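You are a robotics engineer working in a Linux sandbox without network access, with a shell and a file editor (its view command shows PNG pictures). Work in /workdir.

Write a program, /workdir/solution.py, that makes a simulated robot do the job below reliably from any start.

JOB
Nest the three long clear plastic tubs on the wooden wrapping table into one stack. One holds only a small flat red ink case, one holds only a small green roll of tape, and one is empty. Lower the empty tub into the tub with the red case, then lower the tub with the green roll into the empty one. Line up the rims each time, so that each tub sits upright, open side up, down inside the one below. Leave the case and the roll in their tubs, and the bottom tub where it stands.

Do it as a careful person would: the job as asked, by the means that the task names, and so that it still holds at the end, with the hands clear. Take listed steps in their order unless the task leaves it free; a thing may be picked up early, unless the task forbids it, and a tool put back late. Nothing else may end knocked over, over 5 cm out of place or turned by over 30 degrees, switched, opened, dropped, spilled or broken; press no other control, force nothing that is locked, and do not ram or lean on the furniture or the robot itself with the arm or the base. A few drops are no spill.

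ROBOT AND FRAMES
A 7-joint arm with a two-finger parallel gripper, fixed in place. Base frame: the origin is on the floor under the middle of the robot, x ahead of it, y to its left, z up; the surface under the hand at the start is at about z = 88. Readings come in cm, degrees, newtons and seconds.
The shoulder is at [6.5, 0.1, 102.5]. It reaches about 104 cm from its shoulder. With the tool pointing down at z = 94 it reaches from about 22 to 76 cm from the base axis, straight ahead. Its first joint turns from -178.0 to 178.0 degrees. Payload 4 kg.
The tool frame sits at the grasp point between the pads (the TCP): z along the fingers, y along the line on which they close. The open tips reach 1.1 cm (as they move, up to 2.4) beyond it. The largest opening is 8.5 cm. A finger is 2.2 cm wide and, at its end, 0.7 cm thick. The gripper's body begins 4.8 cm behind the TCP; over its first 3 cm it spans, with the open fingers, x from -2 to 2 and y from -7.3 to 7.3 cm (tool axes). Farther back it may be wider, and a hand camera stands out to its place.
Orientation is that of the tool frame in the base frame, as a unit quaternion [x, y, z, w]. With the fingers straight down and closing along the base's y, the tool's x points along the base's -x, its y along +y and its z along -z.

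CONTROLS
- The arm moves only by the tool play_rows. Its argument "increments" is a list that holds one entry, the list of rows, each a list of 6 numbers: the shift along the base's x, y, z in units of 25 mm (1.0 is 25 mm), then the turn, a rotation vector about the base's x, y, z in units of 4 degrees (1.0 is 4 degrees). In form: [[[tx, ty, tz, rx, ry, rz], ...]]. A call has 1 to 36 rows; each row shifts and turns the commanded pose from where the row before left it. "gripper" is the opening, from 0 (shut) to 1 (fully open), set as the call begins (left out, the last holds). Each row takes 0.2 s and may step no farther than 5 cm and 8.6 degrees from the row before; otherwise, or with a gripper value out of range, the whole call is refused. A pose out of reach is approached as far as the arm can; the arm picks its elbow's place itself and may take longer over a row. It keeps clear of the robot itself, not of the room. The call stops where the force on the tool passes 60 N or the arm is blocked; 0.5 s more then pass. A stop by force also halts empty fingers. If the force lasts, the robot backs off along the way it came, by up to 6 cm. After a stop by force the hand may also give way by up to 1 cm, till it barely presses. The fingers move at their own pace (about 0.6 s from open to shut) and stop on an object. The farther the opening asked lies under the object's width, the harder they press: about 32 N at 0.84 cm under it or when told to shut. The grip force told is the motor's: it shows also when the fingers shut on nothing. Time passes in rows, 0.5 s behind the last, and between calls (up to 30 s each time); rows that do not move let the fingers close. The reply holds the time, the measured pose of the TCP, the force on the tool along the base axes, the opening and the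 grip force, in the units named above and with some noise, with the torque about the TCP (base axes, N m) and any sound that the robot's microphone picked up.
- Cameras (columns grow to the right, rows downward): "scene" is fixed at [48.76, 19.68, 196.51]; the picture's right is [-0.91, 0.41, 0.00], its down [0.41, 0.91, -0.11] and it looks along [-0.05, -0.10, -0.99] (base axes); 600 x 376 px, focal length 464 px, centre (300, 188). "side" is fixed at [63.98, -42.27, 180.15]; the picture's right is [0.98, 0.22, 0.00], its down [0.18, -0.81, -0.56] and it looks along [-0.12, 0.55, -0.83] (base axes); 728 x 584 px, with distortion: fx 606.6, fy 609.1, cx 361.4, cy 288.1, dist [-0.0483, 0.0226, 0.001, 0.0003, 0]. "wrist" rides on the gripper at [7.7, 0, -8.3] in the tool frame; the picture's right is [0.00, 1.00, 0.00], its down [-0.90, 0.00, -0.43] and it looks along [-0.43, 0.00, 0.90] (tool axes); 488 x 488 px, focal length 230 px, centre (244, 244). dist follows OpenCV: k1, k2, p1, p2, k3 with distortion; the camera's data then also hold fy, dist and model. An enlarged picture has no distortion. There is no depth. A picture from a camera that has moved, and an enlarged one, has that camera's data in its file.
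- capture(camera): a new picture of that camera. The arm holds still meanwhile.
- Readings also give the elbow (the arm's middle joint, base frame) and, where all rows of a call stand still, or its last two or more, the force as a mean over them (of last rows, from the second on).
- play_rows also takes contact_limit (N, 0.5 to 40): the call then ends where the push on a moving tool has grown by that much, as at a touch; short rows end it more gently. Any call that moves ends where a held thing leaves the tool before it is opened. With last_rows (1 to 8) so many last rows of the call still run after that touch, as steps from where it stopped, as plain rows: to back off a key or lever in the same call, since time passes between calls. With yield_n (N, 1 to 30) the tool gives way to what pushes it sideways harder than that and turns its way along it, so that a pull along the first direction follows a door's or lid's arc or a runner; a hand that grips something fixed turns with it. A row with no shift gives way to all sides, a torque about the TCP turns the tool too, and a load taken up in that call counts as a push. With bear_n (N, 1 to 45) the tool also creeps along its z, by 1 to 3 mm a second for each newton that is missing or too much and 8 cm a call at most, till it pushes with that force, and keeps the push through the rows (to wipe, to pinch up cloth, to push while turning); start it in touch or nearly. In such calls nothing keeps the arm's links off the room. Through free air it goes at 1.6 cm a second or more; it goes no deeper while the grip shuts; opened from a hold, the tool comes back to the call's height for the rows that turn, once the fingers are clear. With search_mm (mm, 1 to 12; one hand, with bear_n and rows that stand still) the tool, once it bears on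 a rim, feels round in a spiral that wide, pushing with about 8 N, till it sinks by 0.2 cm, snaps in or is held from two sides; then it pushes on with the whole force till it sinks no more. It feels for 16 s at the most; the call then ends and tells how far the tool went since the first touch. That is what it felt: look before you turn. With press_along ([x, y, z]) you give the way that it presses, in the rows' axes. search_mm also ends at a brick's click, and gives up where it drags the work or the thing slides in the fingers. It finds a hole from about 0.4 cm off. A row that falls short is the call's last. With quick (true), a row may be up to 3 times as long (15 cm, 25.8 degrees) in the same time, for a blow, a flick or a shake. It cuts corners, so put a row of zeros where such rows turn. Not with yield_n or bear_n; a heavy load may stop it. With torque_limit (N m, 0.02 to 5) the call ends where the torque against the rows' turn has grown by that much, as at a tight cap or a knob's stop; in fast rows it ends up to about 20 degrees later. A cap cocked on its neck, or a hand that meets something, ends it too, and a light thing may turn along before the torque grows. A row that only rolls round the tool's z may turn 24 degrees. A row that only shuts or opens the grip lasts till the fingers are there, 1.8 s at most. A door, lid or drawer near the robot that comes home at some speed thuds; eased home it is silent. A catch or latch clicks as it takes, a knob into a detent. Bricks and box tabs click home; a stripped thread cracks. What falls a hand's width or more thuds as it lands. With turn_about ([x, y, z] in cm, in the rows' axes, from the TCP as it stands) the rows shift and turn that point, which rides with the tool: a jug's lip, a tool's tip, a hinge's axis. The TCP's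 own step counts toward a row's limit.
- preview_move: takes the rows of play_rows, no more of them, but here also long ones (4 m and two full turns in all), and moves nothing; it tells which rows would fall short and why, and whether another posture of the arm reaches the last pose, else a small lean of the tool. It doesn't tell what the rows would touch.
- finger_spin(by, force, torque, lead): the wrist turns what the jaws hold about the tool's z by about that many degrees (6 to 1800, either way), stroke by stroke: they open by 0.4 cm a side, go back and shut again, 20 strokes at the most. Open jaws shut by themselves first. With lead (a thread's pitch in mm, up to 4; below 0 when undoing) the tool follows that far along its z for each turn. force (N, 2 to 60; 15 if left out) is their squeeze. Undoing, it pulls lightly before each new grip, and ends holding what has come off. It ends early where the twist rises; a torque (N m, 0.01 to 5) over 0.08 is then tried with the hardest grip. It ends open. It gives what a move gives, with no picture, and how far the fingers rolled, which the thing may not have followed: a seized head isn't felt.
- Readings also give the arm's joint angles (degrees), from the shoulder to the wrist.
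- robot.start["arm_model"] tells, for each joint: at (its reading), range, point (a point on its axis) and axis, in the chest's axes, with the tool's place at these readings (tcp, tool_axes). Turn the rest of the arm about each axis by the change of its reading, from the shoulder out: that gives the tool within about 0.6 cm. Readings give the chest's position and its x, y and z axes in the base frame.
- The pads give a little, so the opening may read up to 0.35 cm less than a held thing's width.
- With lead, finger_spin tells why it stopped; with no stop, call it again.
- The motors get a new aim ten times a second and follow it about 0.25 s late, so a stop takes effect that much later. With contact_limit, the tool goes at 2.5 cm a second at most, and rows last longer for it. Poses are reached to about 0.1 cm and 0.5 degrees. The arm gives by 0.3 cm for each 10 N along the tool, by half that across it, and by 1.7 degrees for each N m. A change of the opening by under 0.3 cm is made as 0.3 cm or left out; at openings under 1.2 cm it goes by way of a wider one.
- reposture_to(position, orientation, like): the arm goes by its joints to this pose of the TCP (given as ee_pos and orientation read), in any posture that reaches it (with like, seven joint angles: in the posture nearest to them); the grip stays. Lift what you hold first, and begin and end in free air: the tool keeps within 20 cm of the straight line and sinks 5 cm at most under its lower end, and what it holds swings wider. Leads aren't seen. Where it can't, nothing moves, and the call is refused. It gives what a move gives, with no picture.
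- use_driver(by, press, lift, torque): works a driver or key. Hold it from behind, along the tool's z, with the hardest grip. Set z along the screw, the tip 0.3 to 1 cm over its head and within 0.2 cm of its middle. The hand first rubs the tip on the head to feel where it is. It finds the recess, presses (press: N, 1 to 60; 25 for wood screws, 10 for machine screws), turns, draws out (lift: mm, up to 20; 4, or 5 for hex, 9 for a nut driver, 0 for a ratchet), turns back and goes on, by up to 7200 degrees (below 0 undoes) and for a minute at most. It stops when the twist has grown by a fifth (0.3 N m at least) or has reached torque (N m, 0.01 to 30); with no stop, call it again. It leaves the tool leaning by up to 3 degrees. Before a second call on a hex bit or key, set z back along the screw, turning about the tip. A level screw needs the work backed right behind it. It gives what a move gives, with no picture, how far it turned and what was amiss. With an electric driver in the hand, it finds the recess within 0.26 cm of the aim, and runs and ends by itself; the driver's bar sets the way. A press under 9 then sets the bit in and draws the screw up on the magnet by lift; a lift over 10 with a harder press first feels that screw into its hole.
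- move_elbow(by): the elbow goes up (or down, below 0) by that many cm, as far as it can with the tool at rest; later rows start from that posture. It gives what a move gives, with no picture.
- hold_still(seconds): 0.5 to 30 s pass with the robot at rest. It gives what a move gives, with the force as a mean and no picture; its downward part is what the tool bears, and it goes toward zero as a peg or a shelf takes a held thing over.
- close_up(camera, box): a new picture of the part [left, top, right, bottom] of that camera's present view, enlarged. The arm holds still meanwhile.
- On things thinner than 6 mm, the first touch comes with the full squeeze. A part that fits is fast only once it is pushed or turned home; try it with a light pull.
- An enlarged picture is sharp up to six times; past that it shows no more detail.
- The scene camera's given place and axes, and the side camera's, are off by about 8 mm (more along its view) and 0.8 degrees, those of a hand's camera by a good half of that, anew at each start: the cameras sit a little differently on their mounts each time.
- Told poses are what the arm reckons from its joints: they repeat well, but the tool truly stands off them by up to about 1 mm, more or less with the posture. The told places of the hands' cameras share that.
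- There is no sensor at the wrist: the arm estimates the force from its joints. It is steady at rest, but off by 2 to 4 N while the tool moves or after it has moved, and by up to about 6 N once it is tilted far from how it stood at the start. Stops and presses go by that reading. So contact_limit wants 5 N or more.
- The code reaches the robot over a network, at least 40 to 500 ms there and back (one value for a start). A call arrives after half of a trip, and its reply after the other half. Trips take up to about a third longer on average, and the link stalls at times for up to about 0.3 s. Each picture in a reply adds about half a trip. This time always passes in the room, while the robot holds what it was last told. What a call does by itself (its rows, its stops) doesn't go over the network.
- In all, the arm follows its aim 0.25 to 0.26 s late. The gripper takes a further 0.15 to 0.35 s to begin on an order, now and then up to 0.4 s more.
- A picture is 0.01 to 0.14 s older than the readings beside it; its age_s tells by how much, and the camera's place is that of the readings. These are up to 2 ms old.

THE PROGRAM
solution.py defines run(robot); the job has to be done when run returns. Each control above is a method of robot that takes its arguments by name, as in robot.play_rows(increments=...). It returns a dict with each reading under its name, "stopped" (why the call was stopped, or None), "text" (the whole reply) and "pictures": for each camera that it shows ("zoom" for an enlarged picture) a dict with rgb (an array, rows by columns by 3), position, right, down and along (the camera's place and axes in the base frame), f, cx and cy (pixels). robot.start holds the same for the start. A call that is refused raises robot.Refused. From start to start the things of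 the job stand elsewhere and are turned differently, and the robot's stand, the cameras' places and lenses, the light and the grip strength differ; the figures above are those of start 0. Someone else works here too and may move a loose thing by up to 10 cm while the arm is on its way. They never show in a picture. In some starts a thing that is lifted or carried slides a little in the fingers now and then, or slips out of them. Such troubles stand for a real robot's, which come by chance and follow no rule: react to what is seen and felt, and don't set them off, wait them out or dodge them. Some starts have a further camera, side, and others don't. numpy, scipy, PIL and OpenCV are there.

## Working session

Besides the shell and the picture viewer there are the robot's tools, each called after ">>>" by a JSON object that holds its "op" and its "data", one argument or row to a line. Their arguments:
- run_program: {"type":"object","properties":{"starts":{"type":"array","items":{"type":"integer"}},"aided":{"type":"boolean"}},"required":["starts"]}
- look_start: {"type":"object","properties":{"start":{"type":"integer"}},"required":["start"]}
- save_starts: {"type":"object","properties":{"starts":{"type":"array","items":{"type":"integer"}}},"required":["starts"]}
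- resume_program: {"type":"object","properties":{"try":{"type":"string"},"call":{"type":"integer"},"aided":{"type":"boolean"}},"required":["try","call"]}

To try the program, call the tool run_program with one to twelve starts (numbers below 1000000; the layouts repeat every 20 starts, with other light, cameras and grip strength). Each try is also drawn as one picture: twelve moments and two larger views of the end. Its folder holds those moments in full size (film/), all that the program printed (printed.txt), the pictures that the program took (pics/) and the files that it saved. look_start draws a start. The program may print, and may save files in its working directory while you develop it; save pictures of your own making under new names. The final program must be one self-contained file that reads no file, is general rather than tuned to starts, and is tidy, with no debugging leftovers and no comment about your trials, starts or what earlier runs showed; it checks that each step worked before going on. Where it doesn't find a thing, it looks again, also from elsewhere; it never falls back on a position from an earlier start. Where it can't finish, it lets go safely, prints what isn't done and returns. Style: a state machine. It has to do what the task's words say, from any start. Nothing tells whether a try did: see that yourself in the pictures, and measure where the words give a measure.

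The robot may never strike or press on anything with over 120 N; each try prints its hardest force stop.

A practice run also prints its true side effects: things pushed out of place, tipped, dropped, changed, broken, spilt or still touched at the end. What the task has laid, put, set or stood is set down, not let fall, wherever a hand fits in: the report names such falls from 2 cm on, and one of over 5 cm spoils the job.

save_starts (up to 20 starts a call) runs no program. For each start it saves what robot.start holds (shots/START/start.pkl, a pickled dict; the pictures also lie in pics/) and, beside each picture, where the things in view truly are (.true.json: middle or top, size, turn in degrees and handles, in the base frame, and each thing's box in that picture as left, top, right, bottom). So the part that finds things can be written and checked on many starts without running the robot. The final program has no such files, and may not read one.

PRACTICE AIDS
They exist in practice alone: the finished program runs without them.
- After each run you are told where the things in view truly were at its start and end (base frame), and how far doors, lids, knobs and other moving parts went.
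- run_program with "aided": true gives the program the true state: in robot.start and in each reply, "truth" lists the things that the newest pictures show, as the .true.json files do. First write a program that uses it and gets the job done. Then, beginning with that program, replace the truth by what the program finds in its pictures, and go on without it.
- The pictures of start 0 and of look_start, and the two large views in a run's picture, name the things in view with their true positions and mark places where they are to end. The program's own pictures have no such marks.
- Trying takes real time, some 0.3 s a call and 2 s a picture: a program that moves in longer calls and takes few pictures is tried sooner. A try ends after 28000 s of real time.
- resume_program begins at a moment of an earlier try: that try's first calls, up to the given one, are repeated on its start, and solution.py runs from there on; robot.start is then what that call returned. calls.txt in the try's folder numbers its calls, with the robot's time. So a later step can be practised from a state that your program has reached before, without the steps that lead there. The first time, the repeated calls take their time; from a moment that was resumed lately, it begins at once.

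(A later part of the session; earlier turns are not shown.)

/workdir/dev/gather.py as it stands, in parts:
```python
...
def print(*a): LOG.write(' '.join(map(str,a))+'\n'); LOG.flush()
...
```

>>> {"op": "run_program", "data": {
  "starts": [2,3,4,5,6,7,8,9,10,11],
  "aided": true
}}

```text
start 2: the program ran to its end; ended at 117 s after 91 calls; force stops 0; side effects: none; picture: runs/008_start2/film.png
truly, at the start (base frame, cm): felt tote middle [73.3, 1.3, 94.5], turned 133.0 degrees; scrap tote top [48.9, 13.8, 88.5], turned 44.0 degrees; lace tote middle [32.3, 36.0, 94.5], turned 34.0 degrees; felt tote top [73.3, 1.3, 88.5], turned 133.0 degrees; scrap tote middle [48.9, 13.8, 94.5], turned 44.0 degrees; ink case middle [48.9, 13.8, 89.4], turned 44.0 degrees; paper tape roll middle [32.3, 36.0, 89.3], turned 34.0 degrees; hand vacuum power button middle [86.7, 10.2, 103.2], slid to -0.0 (shut 0.0, open 0.2); wire drawer middle [82.0, 33.9, 114.1], slid to -0.0 (shut 0.0, open 10.5); pom poms drawer middle [82.0, 33.9, 109.5], slid to 0.0 (shut 0.0, open 10.5); ear wires drawer middle [82.0, 33.9, 118.7], slid to 0.0 (shut 0.0, open 10.5)
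truly, at the end (base frame, cm): felt tote middle [48.8, 13.8, 99.9], turned -136.0 degrees; scrap tote top [48.9, 13.8, 88.5], turned 44.0 degrees; lace tote middle [48.8, 13.8, 105.4], turned 44.0 degrees; felt tote top [48.9, 13.8, 93.9], turned -136.0 degrees; paper tape roll middle [49.6, 13.1, 100.2], turned 46.0 degrees; scrap tote middle [48.9, 13.8, 94.5], turned 44.0 degrees; ink case middle [48.9, 13.8, 89.4], turned 44.0 degrees; ribbon reel middle [62.1, 42.8, 146.4], turned -50.0 degrees; ribbon reel middle [76.0, 29.1, 146.4], turned -44.0 degrees; ribbon reel middle [70.8, 36.7, 147.0], turned -48.0 degrees; screw packet middle [59.9, 52.5, 122.8], turned -18.0 degrees; washers drawer middle [66.8, 49.2, 123.3], slid to 0.0 (shut 0.0, open 10.5); wood beads drawer middle [82.0, 33.9, 123.3], slid to 0.0 (shut 0.0, open 10.5); fuses drawer middle [66.8, 49.2, 118.7], slid to 0.0 (shut 0.0, open 10.5); ear wires drawer middle [82.0, 33.9, 118.7], slid to 0.0 (shut 0.0, open 10.5)
truly, parts that move: hand vacuum power button slides from 0 (shut) to 2 (open) mm: -0 at the start, -0 to -0 on the way, -0 at the end; wire drawer slides from 0 (shut) to 105 (open) mm: -0 at the start, -0 to -0 on the way, -0 at the end; pom poms drawer slides from 0 (shut) to 105 (open) mm: 0 at the start, 0 to 0 on the way, 0 at the end; ear wires drawer slides from 0 (shut) to 105 (open) mm: 0 at the start, 0 to 0 on the way, 0 at the end; screw eyes drawer slides from 0 (shut) to 105 (open) mm: 0 at the start, 0 to 0 on the way, 0 at the end; fuses drawer slides from 0 (shut) to 105 (open) mm: 0 at the start, 0 to 0 on the way, 0 at the end; staples drawer slides from 0 (shut) to 105 (open) mm: 0 at the start, 0 to 0 on the way, 0 at the end; washers drawer slides from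 0 (shut) to 105 (open) mm: 0 at the start, 0 to 0 on the way, 0 at the end

start 3: the program ran to its end; ended at 114 s after 72 calls; force stops 0; side effects: none; picture: runs/008_start3/film.png
truly, at the start (base frame, cm): felt tote middle [69.6, -7.4, 94.5], turned -173.0 degrees; scrap tote top [46.7, 18.4, 88.5], turned -135.0 degrees; lace tote middle [32.0, 35.6, 94.5], turned 52.0 degrees; felt tote top [69.6, -7.4, 88.5], turned -173.0 degrees; scrap tote middle [46.7, 18.4, 94.5], turned -135.0 degrees; ink case middle [46.7, 18.4, 89.4], turned -135.0 degrees; hand vacuum power button middle [86.7, 10.2, 103.2], slid to -0.0 (shut 0.0, open 0.2); paper tape roll middle [32.0, 35.6, 89.3], turned 52.0 degrees
truly, at the end (base frame, cm): felt tote middle [46.7, 18.2, 100.0], turned -134.0 degrees; scrap tote top [46.7, 18.2, 88.5], turned -134.0 degrees; lace tote middle [46.6, 18.2, 105.4], turned 46.0 degrees; felt tote top [46.7, 18.2, 93.9], turned -134.0 degrees; paper tape roll middle [46.7, 18.2, 100.2], turned 46.0 degrees; scrap tote middle [46.7, 18.2, 94.5], turned -134.0 degrees; ink case middle [46.7, 18.2, 89.4], turned -134.0 degrees; ribbon reel middle [62.1, 42.8, 146.4], turned -50.0 degrees; screw packet middle [59.9, 52.5, 122.8], turned -18.0 degrees; ribbon reel middle [70.8, 36.7, 147.0], turned -48.0 degrees; washers drawer middle [66.8, 49.2, 123.3], slid to 0.0 (shut 0.0, open 10.5); ribbon reel middle [76.0, 29.1, 146.4], turned -44.0 degrees; fuses drawer middle [66.8, 49.2, 118.7], slid to 0.0 (shut 0.0, open 10.5); ribbon reel middle [56.5, 51.6, 145.9], turned -50.0 degrees; screws drawer middle [61.7, 54.3, 123.3], slid to -0.0 (shut 0.0, open 10.5); screw eyes drawer middle [66.8, 49.2, 114.1],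 slid to 0.0 (shut 0.0, open 10.5)
truly, parts that move: hand vacuum power button slides from 0 (shut) to 2 (open) mm: -0 at the start, -0 to -0 on the way, -0 at the end; screw eyes drawer slides from 0 (shut) to 105 (open) mm: 0 at the start, 0 to 0 on the way, 0 at the end; fuses drawer slides from 0 (shut) to 105 (open) mm: 0 at the start, 0 to 0 on the way, 0 at the end; staples drawer slides from 0 (shut) to 105 (open) mm: 0 at the start, 0 to 0 on the way, 0 at the end; washers drawer slides from 0 (shut) to 105 (open) mm: 0 at the start, 0 to 0 on the way, 0 at the end; knobs drawer slides from 0 (shut) to 105 (open) mm: 0 at the start, 0 to 0 on the way, 0 at the end; key rings drawer slides from 0 (shut) to 105 (open) mm: 0 at the start, 0 to 0 on the way, 0 at the end; spare keys drawer slides from 0 (shut) to 105 (open) mm: 0 at the start, 0 to 0 on the way, 0 at the end

start 4: the program ran to its end; ended at 115 s after 71 calls; force stops 0; side effects: none; picture: runs/008_start4/film.png
truly, at the start (base frame, cm): felt tote middle [67.9, -2.8, 94.5], turned -135.0 degrees; scrap tote top [49.2, 11.9, 88.5], turned 62.0 degrees; lace tote middle [32.5, 32.5, 94.5], turned -135.0 degrees; felt tote top [67.9, -2.8, 88.5], turned -135.0 degrees; scrap tote middle [49.2, 11.9, 94.5], turned 62.0 degrees; ink case middle [49.2, 11.9, 89.4], turned 62.0 degrees; paper tape roll middle [32.5, 32.5, 89.3], turned -135.0 degrees; fuses drawer middle [70.3, 45.7, 118.7], slid to 0.0 (shut 0.0, open 10.5); spare key packet middle [68.5, 43.9, 104.4], turned 171.0 degrees; screw eyes drawer middle [70.3, 45.7, 114.1], slid to 0.0 (shut 0.0, open 10.5); washers drawer middle [70.3, 45.7, 123.3], slid to 0.0 (shut 0.0, open 10.5); key rings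 drawer middle [65.2, 50.8, 118.7], slid to 0.0 (shut 0.0, open 10.5); knobs drawer middle [65.2, 50.8, 114.1], slid to 0.0 (shut 0.0, open 10.5); screws drawer middle [65.2, 50.8, 123.3], slid to -0.0 (shut 0.0, open 10.5); staples drawer middle [70.3, 45.7, 109.5], slid to 0.0 (shut 0.0, open 10.5); clips drawer middle [65.2, 50.8, 109.5], slid to 0.0 (shut 0.0, open 10.5)
truly, at the end (base frame, cm): felt tote middle [49.3, 11.9, 100.0], turned -118.0 degrees; scrap tote top [49.3, 11.9, 88.5], turned 62.0 degrees; lace tote middle [49.3, 11.9, 105.4], turned -118.0 degrees; felt tote top [49.3, 11.9, 93.9], turned -118.0 degrees; paper tape roll middle [49.3, 11.9, 100.2], turned -118.0 degrees; scrap tote middle [49.3, 11.9, 94.5], turned 62.0 degrees; ink case middle [49.3, 11.9, 89.4], turned 62.0 degrees; ribbon reel middle [65.7, 39.3, 146.4], turned -50.0 degrees; washers drawer middle [70.3, 45.7, 123.3], slid to 0.0 (shut 0.0, open 10.5); fuses drawer middle [70.3, 45.7, 118.7], slid to 0.0 (shut 0.0, open 10.5)
truly, parts that move: fuses drawer slides from 0 (shut) to 105 (open) mm: 0 at the start, 0 to 0 on the way, 0 at the end; screw eyes drawer slides from 0 (shut) to 105 (open) mm: 0 at the start, 0 to 0 on the way, 0 at the end; washers drawer slides from 0 (shut) to 105 (open) mm: 0 at the start, 0 to 0 on the way, 0 at the end; key rings drawer slides from 0 (shut) to 105 (open) mm: 0 at the start, 0 to 0 on the way, 0 at the end; knobs drawer slides from 0 (shut) to 105 (open) mm: 0 at the start, 0 to 0 on the way, 0 at the end; screws drawer slides from 0 (shut) to 105 (open) mm: -0 at the start, -0 to -0 on the way, -0 at the end; staples drawer slides from 0 (shut) to 105 (open) mm: 0 at the start, 0 to 0 on the way, 0 at the end; clips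 drawer slides from 0 (shut) to 105 (open) mm: 0 at the start, 0 to 0 on the way, 0 at the end

start 5: the program ran to its end; ended at 136 s after 77 calls; force stops 0; side effects: none; picture: runs/008_start5/film.png
truly, at the start (base frame, cm): felt tote middle [69.7, -8.3, 94.5], turned -41.0 degrees; scrap tote top [41.2, 20.9, 88.5], turned -135.0 degrees; lace tote middle [25.5, 32.5, 94.5], turned -135.0 degrees; felt tote top [69.7, -8.3, 88.5], turned -41.0 degrees; scrap tote middle [41.2, 20.9, 94.5], turned -135.0 degrees; ink case middle [41.2, 20.9, 89.4], turned -135.0 degrees; hand vacuum power button middle [83.1, 6.7, 103.2], slid to -0.0 (shut 0.0, open 0.2); paper tape roll middle [25.5, 32.5, 89.3], turned -135.0 degrees; wire drawer middle [78.5, 30.4, 114.1], slid to -0.0 (shut 0.0, open 10.5); pom poms drawer middle [78.5, 30.4, 109.5], slid to 0.0 (shut 0.0, open 10.5)
truly, at the end (base frame, cm): felt tote middle [41.1, 21.1, 100.0], turned 45.0 degrees; scrap tote top [41.2, 21.1, 88.5], turned -135.0 degrees; lace tote middle [41.1, 21.1, 105.4], turned -135.0 degrees; felt tote top [41.2, 21.1, 93.9], turned 45.0 degrees; paper tape roll middle [41.1, 21.1, 100.2], turned -135.0 degrees; scrap tote middle [41.2, 21.1, 94.5], turned -135.0 degrees; ribbon reel middle [58.6, 39.3, 146.4], turned -50.0 degrees; ink case middle [41.2, 21.1, 89.4], turned -135.0 degrees; washers drawer middle [63.2, 45.7, 123.3], slid to 0.0 (shut 0.0, open 10.5); fuses drawer middle [63.2, 45.7, 118.7], slid to 0.0 (shut 0.0, open 10.5); screws drawer middle [58.1, 50.8, 123.3], slid to -0.0 (shut 0.0, open 10.5); ribbon reel middle [53.0, 48.1, 145.9], turned -50.0 degrees; key rings drawer middle [58.1, 50.8, 118.7], slid to 0.0 (shut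 0.0, open 10.5); ribbon reel middle [67.3, 33.1, 147.0], turned -48.0 degrees; screw eyes drawer middle [63.2, 45.7, 114.1], slid to 0.0 (shut 0.0, open 10.5); ribbon reel middle [44.8, 52.9, 146.4], turned -43.0 degrees
truly, parts that move: hand vacuum power button slides from 0 (shut) to 2 (open) mm: -0 at the start, -0 to -0 on the way, -0 at the end; wire drawer slides from 0 (shut) to 105 (open) mm: -0 at the start, -0 to -0 on the way, -0 at the end; pom poms drawer slides from 0 (shut) to 105 (open) mm: 0 at the start, 0 to 0 on the way, 0 at the end; ear wires drawer slides from 0 (shut) to 105 (open) mm: 0 at the start, 0 to 0 on the way, 0 at the end; screw eyes drawer slides from 0 (shut) to 105 (open) mm: 0 at the start, 0 to 0 on the way, 0 at the end; fuses drawer slides from 0 (shut) to 105 (open) mm: 0 at the start, 0 to 0 on the way, 0 at the end; knobs drawer slides from 0 (shut) to 105 (open) mm: 0 at the start, 0 to 0 on the way, 0 at the end; key rings drawer slides from 0 (shut) to 105 (open) mm: 0 at the start, 0 to 0 on the way, 0 at the end

start 6: the program ran to its end; ended at 103 s after 72 calls; force stops 0; side effects: paper tape roll x tipped; lace tote tipped; picture: runs/008_start6/film.png
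truly, at the start (base frame, cm): felt tote middle [56.9, -1.8, 94.5], turned -99.0 degrees; scrap tote top [39.6, 18.4, 88.5], turned -135.0 degrees; lace tote middle [21.9, 36.1, 94.5], turned -135.0 degrees; felt tote top [56.9, -1.8, 88.5], turned -99.0 degrees; scrap tote middle [39.6, 18.4, 94.5], turned -135.0 degrees; ink case middle [39.6, 18.4, 89.4], turned -135.0 degrees; hand vacuum power button middle [79.6, 10.2, 103.2], slid to -0.0 (shut 0.0, open 0.2); hearts drawer middle [75.0, 33.9, 104.9], slid to -0.0 (shut 0.0, open 10.5); dust cloth middle [66.2, 35.3, 88.1], its own corners [[82.1, 35.1, 88.1], [67.1, 50.9, 88.1], [51.1, 35.8, 88.1], [66.1, 20.0, 88.1]], 100% lying open; hand vacuum middle [85.3, 4.5, 95.6], turned 135.0 degrees; paper tape roll middle [21.9, 36.1, 89.3], turned -135.0 degrees
truly, at the end (base frame, cm): felt tote middle [40.0, 17.9, 100.0], turned -135.0 degrees; scrap tote top [40.0, 17.9, 88.5], turned -135.0 degrees; lace tote middle [23.6, 34.3, 96.0], turned -135.0 degrees; felt tote top [40.0, 17.9, 93.9], turned -135.0 degrees; paper tape roll middle [26.7, 30.9, 90.8], turned -135.0 degrees; scrap tote middle [40.0, 17.9, 94.5], turned -135.0 degrees; glue stick middle [1.4, 42.4, 92.8], turned 135.0 degrees; ink case middle [40.0, 17.9, 89.4], turned -135.0 degrees; water jug middle [21.9, 65.8, 98.5], turned -65.0 degrees; ribbon reel middle [41.3, 56.4, 146.4], turned -43.0 degrees; ribbon reel middle [49.5, 51.6, 145.9], turned -50.0 degrees; art brush middle [8.5, 60.8, 88.5], turned 145.0 degrees; paint palette middle [48.8, 53.0, 88.6], turned 135.0 degrees
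truly, parts that move: hand vacuum power button slides from 0 (shut) to 2 (open) mm: -0 at the start, -0 to -0 on the way, -0 at the end; hearts drawer slides from 0 (shut) to 105 (open) mm: -0 at the start, -0 to -0 on the way, -0 at the end; pegs drawer slides from 0 (shut) to 105 (open) mm: 0 at the start, 0 to 0 on the way, 0 at the end; googly eyes drawer slides from 0 (shut) to 105 (open) mm: 0 at the start, 0 to 0 on the way, 0 at the end; brads drawer slides from 0 (shut) to 105 (open) mm: 0 at the start, 0 to 0 on the way, 0 at the end; leaves drawer slides from 0 (shut) to 105 (open) mm: 0 at the start, 0 to 0 on the way, 0 at the end; spare keys drawer slides from 0 (shut) to 105 (open) mm: 0 at the start, 0 to 0 on the way, 0 at the end; rivets drawer slides from 0 (shut) to 105 (open) mm: 0 at the start, 0 to 0 on the way, 0 at the end

start 7: the program ran to its end; ended at 119 s after 73 calls; force stops 0; side effects: none; picture: runs/008_start7/film.png
truly, at the start (base frame, cm): felt tote middle [59.7, -5.0, 94.5], turned 29.0 degrees; scrap tote top [36.7, 24.1, 88.5], turned -133.0 degrees; lace tote middle [21.9, 36.1, 94.5], turned -135.0 degrees; felt tote top [59.7, -5.0, 88.5], turned 29.0 degrees; scrap tote middle [36.7, 24.1, 94.5], turned -133.0 degrees; ink case middle [36.7, 24.1, 89.4], turned -133.0 degrees; hand vacuum power button middle [79.6, 10.2, 103.2], slid to -0.0 (shut 0.0, open 0.2)
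truly, at the end (base frame, cm): felt tote middle [36.7, 24.0, 100.0], turned 47.0 degrees; scrap tote top [36.7, 24.0, 88.5], turned -133.0 degrees; lace tote middle [36.7, 24.1, 105.4], turned -133.0 degrees; felt tote top [36.7, 24.0, 93.9], turned 47.0 degrees; paper tape roll middle [36.7, 24.0, 100.2], turned -133.0 degrees; scrap tote middle [36.7, 24.0, 94.5], turned -133.0 degrees; ink case middle [36.7, 24.0, 89.4], turned -133.0 degrees; ribbon reel middle [55.1, 42.8, 146.4], turned -50.0 degrees; fuse packet middle [57.9, 47.4, 118.2], turned 36.0 degrees; washers drawer middle [59.7, 49.2, 123.3], slid to 0.0 (shut 0.0, open 10.5); fuses drawer middle [59.7, 49.2, 118.7], slid to 0.0 (shut 0.0, open 10.5); ribbon reel middle [49.5, 51.6, 145.9], turned -50.0 degrees; screws drawer middle [54.6, 54.3, 123.3], slid to -0.0 (shut 0.0, open 10.5); ribbon reel middle [63.7, 36.7, 147.0], turned -48.0 degrees; key rings drawer middle [54.6, 54.3, 118.7], slid to 0.0 (shut 0.0, open 10.5); screw eyes drawer middle [59.7, 49.2, 114.1], slid to 0.0 (shut 0.0, open 10.5)
truly, parts that move: hand vacuum power button slides from 0 (shut) to 2 (open) mm: -0 at the start, -0 to -0 on the way, -0 at the end; screw eyes drawer slides from 0 (shut) to 105 (open) mm: 0 at the start, 0 to 0 on the way, 0 at the end; fuses drawer slides from 0 (shut) to 105 (open) mm: 0 at the start, 0 to 0 on the way, 0 at the end; knobs drawer slides from 0 (shut) to 105 (open) mm: 0 at the start, 0 to 0 on the way, 0 at the end; key rings drawer slides from 0 (shut) to 105 (open) mm: 0 at the start, 0 to 0 on the way, 0 at the end; staples drawer slides from 0 (shut) to 105 (open) mm: 0 at the start, 0 to 0 on the way, 0 at the end; washers drawer slides from 0 (shut) to 105 (open) mm: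 0 at the start, 0 to 0 on the way, 0 at the end; clips drawer slides from 0 (shut) to 105 (open) mm: 0 at the start, 0 to 0 on the way, 0 at the end

start 8: the program ran to its end; ended at 113 s after 72 calls; force stops 0; side effects: none; picture: runs/008_start8/film.png
truly, at the start (base frame, cm): felt tote middle [73.5, -4.0, 94.5], turned 65.0 degrees; scrap tote top [50.2, 21.9, 88.5], turned -135.0 degrees; lace tote middle [32.7, 36.5, 94.5], turned 43.0 degrees; felt tote top [73.5, -4.0, 88.5], turned 65.0 degrees; scrap tote middle [50.2, 21.9, 94.5], turned -135.0 degrees; ink case middle [50.2, 21.9, 89.4], turned -135.0 degrees
truly, at the end (base frame, cm): felt tote middle [50.2, 22.0, 100.0], turned 45.0 degrees; scrap tote top [50.2, 22.0, 88.5], turned -135.0 degrees; lace tote middle [50.2, 22.0, 105.4], turned 45.0 degrees; felt tote top [50.2, 22.0, 93.9], turned 45.0 degrees; paper tape roll middle [50.2, 22.0, 100.2], turned 45.0 degrees; scrap tote middle [50.2, 22.0, 94.5], turned -135.0 degrees; ink case middle [50.2, 22.0, 89.4], turned -135.0 degrees; ribbon reel middle [65.7, 46.4, 146.4], turned -50.0 degrees; ribbon reel middle [74.3, 40.2, 147.0], turned -48.0 degrees; washers drawer middle [70.3, 52.8, 123.3], slid to 0.0 (shut 0.0, open 10.5); ribbon reel middle [79.6, 32.7, 146.4], turned -44.0 degrees; fuses drawer middle [70.3, 52.8, 118.7], slid to 0.0 (shut 0.0, open 10.5); ear wire packet middle [83.8, 35.7, 118.2], turned 9.0 degrees; screws drawer middle [65.2, 57.8, 123.3], slid to -0.0 (shut 0.0, open 10.5); screw eyes drawer middle [70.3, 52.8, 114.1], slid to 0.0 (shut 0.0, open 10.5); wire packet middle [83.8, 35.7, 113.6], turned 63.0 degrees
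truly, parts that move: screw eyes drawer slides from 0 (shut) to 105 (open) mm: 0 at the start, 0 to 0 on the way, 0 at the end; fuses drawer slides from 0 (shut) to 105 (open) mm: 0 at the start, 0 to 0 on the way, 0 at the end; staples drawer slides from 0 (shut) to 105 (open) mm: 0 at the start, 0 to 0 on the way, 0 at the end; washers drawer slides from 0 (shut) to 105 (open) mm: 0 at the start, 0 to 0 on the way, 0 at the end; knobs drawer slides from 0 (shut) to 105 (open) mm: 0 at the start, 0 to 0 on the way, 0 at the end; key rings drawer slides from 0 (shut) to 105 (open) mm: 0 at the start, 0 to 0 on the way, 0 at the end; spare keys drawer slides from 0 (shut) to 105 (open) mm: 0 at the start, 0 to 0 on the way, 0 at the end; wire drawer slides from 0 (shut) to 105 (open) mm: -0 at the start, -0 to -0 on the way, -0 at the end

start 9: the program ran to its end; ended at 101 s after 73 calls; force stops 0; side effects: none; picture: runs/008_start9/film.png
truly, at the start (base frame, cm): felt tote middle [68.7, -10.2, 94.5], turned 54.0 degrees; scrap tote top [46.7, 18.4, 88.5], turned -135.0 degrees; lace tote middle [31.0, 34.3, 94.5], turned -130.0 degrees; felt tote top [68.7, -10.2, 88.5], turned 54.0 degrees; scrap tote middle [46.7, 18.4, 94.5], turned -135.0 degrees; ink case middle [46.7, 18.4, 89.4], turned -135.0 degrees; fuse packet middle [65.0, 47.4, 118.2], turned 36.0 degrees; paper tape roll middle [31.0, 34.3, 89.3], turned -130.0 degrees; wire packet middle [80.3, 32.2, 113.6], turned 63.0 degrees; ear wire packet middle [80.3, 32.2, 118.2], turned 9.0 degrees; pom pom packet middle [80.3, 32.2, 109.0], turned 117.0 degrees; screw eyes drawer middle [66.8, 49.2, 114.1], slid to 0.0 (shut 0.0, open 10.5); fuses drawer middle [66.8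, 49.2, 118.7], slid to 0.0 (shut 0.0, open 10.5); staples drawer middle [66.8, 49.2, 109.5], slid to 0.0 (shut 0.0, open 10.5); wooden bead middle [80.3, 32.2, 123.1], turned -45.0 degrees; heart packet middle [80.3, 32.2, 104.4], turned 171.0 degrees
truly, at the end (base frame, cm): felt tote middle [46.8, 18.5, 100.0], turned 45.0 degrees; scrap tote top [46.8, 18.5, 88.5], turned -135.0 degrees; lace tote middle [46.7, 18.5, 105.4], turned -135.0 degrees; felt tote top [46.8, 18.5, 93.9], turned 45.0 degrees; paper tape roll middle [46.8, 18.5, 100.2], turned -135.0 degrees; scrap tote middle [46.8, 18.5, 94.5], turned -135.0 degrees; ink case middle [46.8, 18.5, 89.4], turned -135.0 degrees; ribbon reel middle [62.1, 42.8, 146.4], turned -50.0 degrees; fuse packet middle [65.0, 47.4, 118.2], turned 36.0 degrees; ribbon reel middle [70.8, 36.7, 147.0], turned -48.0 degrees; washers drawer middle [66.8, 49.2, 123.3], slid to 0.0 (shut 0.0, open 10.5); ribbon reel middle [76.0, 29.1, 146.4], turned -44.0 degrees; wooden bead middle [80.3, 32.2, 123.1], turned -45.0 degrees; fuses drawer middle [66.8, 49.2, 118.7], slid to 0.0 (shut 0.0, open 10.5); ear wire packet middle [80.3, 32.2, 118.2], turned 9.0 degrees; ribbon reel middle [56.5, 51.6, 145.9], turned -50.0 degrees
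truly, parts that move: screw eyes drawer slides from 0 (shut) to 105 (open) mm: 0 at the start, 0 to 0 on the way, 0 at the end; fuses drawer slides from 0 (shut) to 105 (open) mm: 0 at the start, 0 to 0 on the way, 0 at the end; staples drawer slides from 0 (shut) to 105 (open) mm: 0 at the start, 0 to 0 on the way, 0 at the end; washers drawer slides from 0 (shut) to 105 (open) mm: 0 at the start, 0 to 0 on the way, 0 at the end; knobs drawer slides from 0 (shut) to 105 (open) mm: 0 at the start, 0 to 0 on the way, 0 at the end; key rings drawer slides from 0 (shut) to 105 (open) mm: 0 at the start, 0 to 0 on the way, 0 at the end; wire drawer slides from 0 (shut) to 105 (open) mm: -0 at the start, -0 to -0 on the way, -0 at the end; hinges drawer slides from 0 (shut) to 105 (open) mm: -0 at the start, -0 to -0 on the way, -0 at the end

start 10: the program ran to its end; ended at 114 s after 74 calls; force stops 0; side effects: none; picture: runs/008_start10/film.png
truly, at the start (base frame, cm): felt tote middle [72.1, -5.9, 94.5], turned -53.0 degrees; scrap tote top [52.5, 14.2, 88.5], turned -133.0 degrees; lace tote middle [29.0, 36.1, 94.5], turned -135.0 degrees; felt tote top [72.1, -5.9, 88.5], turned -53.0 degrees; paper tape roll middle [29.0, 36.1, 89.3], turned -135.0 degrees; glue stick middle [8.5, 42.4, 92.8], turned 135.0 degrees; scrap tote middle [52.5, 14.2, 94.5], turned -133.0 degrees; ink case middle [52.5, 14.2, 89.4], turned -133.0 degrees; felt pads drawer middle [56.6, 59.4, 118.7], slid to 0.0 (shut 0.0, open 10.5); key rings drawer middle [61.7, 54.3, 118.7], slid to 0.0 (shut 0.0, open 10.5); cup hooks drawer middle [56.6, 59.4, 123.3], slid to 0.0 (shut 0.0, open 10.5); screws drawer middle [61.7, 54.3, 123.3], slid to -0.0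 (shut 0.0, open 10.5); hinges drawer middle [56.6, 59.4, 114.1], slid to -0.0 (shut 0.0, open 10.5); knobs drawer middle [61.7, 54.3, 114.1], slid to 0.0 (shut 0.0, open 10.5)
truly, at the end (base frame, cm): felt tote middle [52.4, 14.2, 99.9], turned 47.0 degrees; scrap tote top [52.4, 14.2, 88.5], turned -133.0 degrees; lace tote middle [52.4, 14.2, 105.4], turned -133.0 degrees; felt tote top [52.4, 14.2, 93.9], turned 47.0 degrees; paper tape roll middle [52.4, 14.2, 100.2], turned -133.0 degrees; scrap tote middle [52.4, 14.2, 94.5], turned -133.0 degrees; ink case middle [52.4, 14.2, 89.4], turned -133.0 degrees; ribbon reel middle [76.0, 29.1, 146.4], turned -44.0 degrees; ribbon reel middle [62.1, 42.8, 146.4], turned -50.0 degrees; ribbon reel middle [70.8, 36.7, 147.0], turned -48.0 degrees; wood beads drawer middle [82.0, 33.9, 123.3], slid to 0.0 (shut 0.0, open 10.5); ear wires drawer middle [82.0, 33.9, 118.7], slid to 0.0 (shut 0.0, open 10.5); washers drawer middle [66.8, 49.2, 123.3], slid to 0.0 (shut 0.0, open 10.5); fuses drawer middle [66.8, 49.2, 118.7], slid to 0.0 (shut 0.0, open 10.5); wire drawer middle [82.0, 33.9, 114.1], slid to -0.0 (shut 0.0, open 10.5); glass beads drawer middle [87.1, 28.9, 123.3], slid to 0.0 (shut 0.0, open 10.5)
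truly, parts that move: felt pads drawer slides from 0 (shut) to 105 (open) mm: 0 at the start, 0 to 0 on the way, 0 at the end; key rings drawer slides from 0 (shut) to 105 (open) mm: 0 at the start, 0 to 0 on the way, 0 at the end; cup hooks drawer slides from 0 (shut) to 105 (open) mm: 0 at the start, 0 to 0 on the way, 0 at the end; screws drawer slides from 0 (shut) to 105 (open) mm: -0 at the start, -0 to -0 on the way, -0 at the end; hinges drawer slides from 0 (shut) to 105 (open) mm: -0 at the start, -0 to -0 on the way, -0 at the end; knobs drawer slides from 0 (shut) to 105 (open) mm: 0 at the start, 0 to 0 on the way, 0 at the end; wire drawer slides from 0 (shut) to 105 (open) mm: -0 at the start, -0 to -0 on the way, -0 at the end; ear wires drawer slides from 0 (shut) to 105 (open) mm: 0 at the start, 0 to 0 on the way, 0 at the end

start 11: the program ran to its end; ended at 125 s after 93 calls; force stops 0; side effects: none; picture: runs/008_start11/film.png
truly, at the start (base frame, cm): felt tote middle [69.6, 1.0, 94.5], turned 125.0 degrees; scrap tote top [48.6, 21.9, 88.5], turned -129.0 degrees; lace tote middle [29.0, 43.1, 94.5], turned -135.0 degrees; felt tote top [69.6, 1.0, 88.5], turned 125.0 degrees; scrap tote middle [48.6, 21.9, 94.5], turned -129.0 degrees; ink case middle [48.6, 21.9, 89.4], turned -129.0 degrees
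truly, at the end (base frame, cm): felt tote middle [48.6, 21.8, 99.9], turned -129.0 degrees; scrap tote top [48.6, 21.8, 88.5], turned -129.0 degrees; lace tote middle [48.6, 21.8, 105.4], turned -129.0 degrees; felt tote top [48.6, 21.8, 93.9], turned -129.0 degrees; paper tape roll middle [48.6, 21.8, 100.2], turned -129.0 degrees; scrap tote middle [48.6, 21.8, 94.5], turned -129.0 degrees; ink case middle [48.6, 21.8, 89.4], turned -129.0 degrees; ribbon reel middle [62.1, 49.9, 146.4], turned -50.0 degrees; ribbon reel middle [76.0, 36.2, 146.4], turned -44.0 degrees; ribbon reel middle [70.8, 43.8, 147.0], turned -48.0 degrees; washers drawer middle [66.8, 56.3, 123.3], slid to 0.0 (shut 0.0, open 10.5); wood beads drawer middle [82.0, 41.0, 123.3], slid to 0.0 (shut 0.0, open 10.5); fuses drawer middle [66.8, 56.3, 118.7], slid to 0.0 (shut 0.0, open 10.5); ear wires drawer middle [82.0, 41.0, 118.7], slid to 0.0 (shut 0.0, open 10.5)
truly, parts that move: screw eyes drawer slides from 0 (shut) to 105 (open) mm: 0 at the start, 0 to 0 on the way, 0 at the end; fuses drawer slides from 0 (shut) to 105 (open) mm: 0 at the start, 0 to 0 on the way, 0 at the end; staples drawer slides from 0 (shut) to 105 (open) mm: 0 at the start, 0 to 0 on the way, 0 at the end; washers drawer slides from 0 (shut) to 105 (open) mm: 0 at the start, 0 to 0 on the way, 0 at the end; wire drawer slides from 0 (shut) to 105 (open) mm: -0 at the start, -0 to -0 on the way, -0 at the end; ear wires drawer slides from 0 (shut) to 105 (open) mm: 0 at the start, 0 to 0 on the way, 0 at the end; spare keys drawer slides from 0 (shut) to 105 (open) mm: 0 at the start, 0 to 0 on the way, 0 at the end; pom poms drawer slides from 0 (shut) to 105 (open) mm: 0 at the start, 0 to 0 on the way,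 0 at the end
```

```bash
cd /workdir; cat > dev/slips.py <<'E'
import sys,re,numpy as np
for d in sys.argv[1:]:
    prev=np.zeros(3);last='';print('==',d)
    for l in open(d+'/log.txt'):
        if l.startswith('PLAN'): prev=np.zeros(3);print(' plan',end='')
        elif 'INHAND' in l:
            v=np.array(re.search(r'\[(.*?)\]',l).group(1).split(),float)
            if np.linalg.norm(v-prev)>.4: print('\n  ',last[:75],re.search(r'w \S+ \S+',last).group(0),l.strip())
            prev=v
        elif l[0].isdigit():
            last=l
            if ('stopped' in l and 'lower' not in l) or 'heard' in l or 'reach' in l: print('\n   !',l[:50],l[l.find('w '):][:200].strip())
    print()
E
python3 dev/slips.py runs/008_start{2,3,4,5,6,7,8,9,10,11} | grep -v '^$'
```

```text
== runs/008_start2
 plan
   35 above 49.6 [54.54, 7.79, 114.11] F [-0.4, -0.8, -0.1] T [-0.02, -0.19, - w 0.4 29.9 INHAND above [-0.   -0.05 -0.05] -0.1 1 [102.2, 115.6]
 plan
   50 lift 71.7 [27.72, 42.63, 101.32] F [-0.7, 0.3, 0.5] T [-0.01, -0.14, -0. w 0.4 30.4 INHAND lift. [-0.05 -0.28 -2.12] 0.8 0 [88.0, 101.0]
   ! 52 lift 74.3 [27.74, 42.64, 110.65] F [0.7, 0.8, 1 w 0.0 23.2 [48, 11, -37, 93, 36, 65, -59] stopped in row 5: the held thing left the tool; the commanded pose is now the measured one []
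   52 lift 74.3 [27.74, 42.64, 110.65] F [0.7, 0.8, 1.3] T [-0.19, 0.14, -0.38 w 0.0 23.2 INHAND lift. [  0.04   2.58 -11.46] 7.8 0 [88.0, 101.0]
 plan
   75 hover 97.6 [28.53, 39.98, 123.69] F [0.4, 0.5, -0.7] T [0.05, 0.13, -0.3 w 0.4 29.6 INHAND hover. [-0.11 -0.2  -0.84] -0.0 1 [111.2, 125.0]
   84 above 105.8 [43.17, 19.88, 120.0] F [2.9, -1.0, 0.2] T [0.11, 0.56, -0.0 w 0.4 29.8 INHAND above [-0.03 -0.02 -0.11] 0.2 1 [107.6, 121.2]
== runs/008_start3
 plan
   29 hover 51.2 [54.64, 12.84, 118.2] F [1.3, -1.3, -2.3] T [0.28, 0.01, 0.11 w 0.41 34.7 INHAND hover. [ 0.02  0.01 -0.28] 0.1 1 [106.5, 120.0]
   30 hover 52.8 [50.01, 16.58, 118.16] F [0.8, -0.9, -3.1] T [0.25, 0.06, 0.1 w 0.41 34.5 INHAND hover. [ 0.01 -0.09 -0.84] 0.5 1 [105.8, 119.4]
   36 above 58.5 [40.74, 24.17, 114.47] F [-0.4, -0.2, -3.3] T [0.03, 0.03, 0. w 0.41 34.7 INHAND above [-0.04  0.04 -0.43] -0.0 2 [101.5, 115.4]
 plan
== runs/008_start4
 plan plan
== runs/008_start5
 plan plan plan
   ! 60 lift 111.0 [19.8, 38.18, 122.5] F [2.9, -0.1, - w 0.39 22.9 [136, -6, 43, 85, 29, 82, -46]  ["out of reach, approached as far as the arm can: row 5 (row 5: the arm would meet the robot's body; short by 1.2 cm and 0.0 degrees)"]
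== runs/008_start6
 plan plan
   ! 57 hover 85.2 [19.51, 38.48, 123.64] F [-2.2, 2.6, w 0.41 34.3 [10, 17, -103, 80, 46, 93, -59]  ["out of reach, approached as far as the arm can: row 4 (row 4: the arm would meet the robot's body; short by 0.3 cm and 0.0 degrees)"]
   ! 58 hover 86.0 [19.54, 38.45, 123.66] F [-1.3, 1.8, w 0.41 34.7 [10, 17, -103, 80, 46, 93, -59]  ["out of reach, approached as far as the arm can: row 1 (row 1: the arm would meet the robot's body; short by 1.3 cm and 0.0 degrees)"]
   ! 59 hover 86.8 [19.54, 38.45, 123.66] F [-1.3, 1.8, w 0.41 35.2 [10, 17, -103, 80, 46, 93, -59]  ["out of reach, approached as far as the arm can: row 1 (row 1: the arm would meet the robot's body; short by 1.5 cm and 0.0 degrees)"]
   ! 60 hover 87.6 [19.54, 38.45, 123.66] F [-1.4, 1.9, w 0.41 34.5 [10, 17, -103, 80, 46, 93, -59]  ["out of reach, approached as far as the arm can: row 1 (row 1: the arm would meet the robot's body; short by 1.4 cm and 0.0 degrees)"]
   ! 61 hover 88.4 [19.54, 38.45, 123.66] F [-1.4, 1.9, w 0.41 34.4 [10, 17, -103, 80, 46, 93, -59]  ["out of reach, approached as far as the arm can: row 1 (row 1: the arm would meet the robot's body; short by 1.4 cm and 0.0 degrees)"]
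   ! 65 above 90.8 [20.59, 37.43, 123.34] F [-2.2, 2.2, w 0.41 33.9 [-9, 9, -107, 82, 35, 85, -48]  ["out of reach, approached as far as the arm can: row 2 (row 2: the arm would meet the robot's body; short by 1.5 cm and 0.0 degrees)"]
   ! 69 away 99.0 [26.23, 31.71, 125.43] F [-0.8, -0.5, w 2.59 0.1 [-22, 21, -124, 83, 44, 93, -47]  ['heard: thud, thud']
== runs/008_start7
 plan
   24 lift 46.8 [55.8, 2.08, 118.2] F [0.5, -0.6, -1.7] T [0.43, 0.24, 0.21] w w 0.41 26.8 INHAND lift. [-0.   -0.13 -0.4 ] -0.1 0 [106.5, 119.8]
   37 above 61.6 [30.57, 29.67, 114.02] F [-0.5, -1.9, -0.1] T [0.44, 0.16, 0. w 0.41 26.9 INHAND above [0.03 0.04 0.13] 0.2 0 [102.4, 115.5]
 plan
== runs/008_start8
 plan plan
== runs/008_start9
 plan plan
== runs/008_start10
 plan plan
   59 hover 93.7 [31.05, 34.39, 123.59] F [-0.1, -1.0, -2.6] T [0.23, 0.37, 0. w 0.4 22.0 INHAND hover. [ 0.02 -0.22 -0.99] 0.6 1 [111.0, 124.7]
   60 hover 95.2 [34.92, 30.79, 123.64] F [-3.0, -0.1, -2.3] T [0.13, -0.01, - w 0.4 21.7 INHAND hover. [ 0.06 -0.31 -1.64] -0.0 1 [110.4, 124.1]
   67 above 101.5 [46.28, 19.99, 120.87] F [0.5, -0.7, -1.2] T [0.24, 0.35, -0 w 0.4 22.0 INHAND above [ 0.13 -0.06 -0.03] 0.8 1 [107.5, 121.3]
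== runs/008_start11
 plan
   ! 24 lift 44.3 [62.94, -3.58, 117.75] F [0.0, -1.6,  w 0.0 20.0 [11, 21, 3, 64, 24, 77, -67] stopped in row 4: the held thing left the tool; the commanded pose is now the measured one ['heard: thud']
   24 lift 44.3 [62.94, -3.58, 117.75] F [0.0, -1.6, 0.9] T [0.2, 0.17, 0.07]  w 0.0 20.0 INHAND lift. [  0.2    0.43 -18.1 ] -3.9 3 [88.0, 102.0]
   24 lift 44.3 [62.94, -3.58, 117.75] F [0.0, -1.6, 0.9] T [0.2, 0.17, 0.07]  w 0.0 20.0 INHAND lift [  0.23   0.65 -18.5 ] -3.9 1 [88.0, 101.2]
 plan
   48 hover 68.1 [59.97, 0.54, 118.25] F [1.1, -1.5, -2.6] T [-0.18, 0.53, 0.0 w 0.4 21.6 INHAND hover. [-0.08  0.22 -0.41] -0.4 1 [106.3, 119.8]
 plan
   71 lift 98.8 [23.17, 48.8, 101.28] F [0.6, -1.1, -0.8] T [0.3, 0.29, 0.3] w w 0.4 21.6 INHAND lift. [ 0.06 -0.19 -2.11] 0.8 0 [88.0, 101.0]
   86 above 113.1 [42.02, 26.93, 121.29] F [-0.2, 0.3, -3.9] T [0.16, 0.27, 0. w 0.4 21.9 INHAND above [-0.08  0.   -0.03] -0.1 0 [107.8, 120.9]
```

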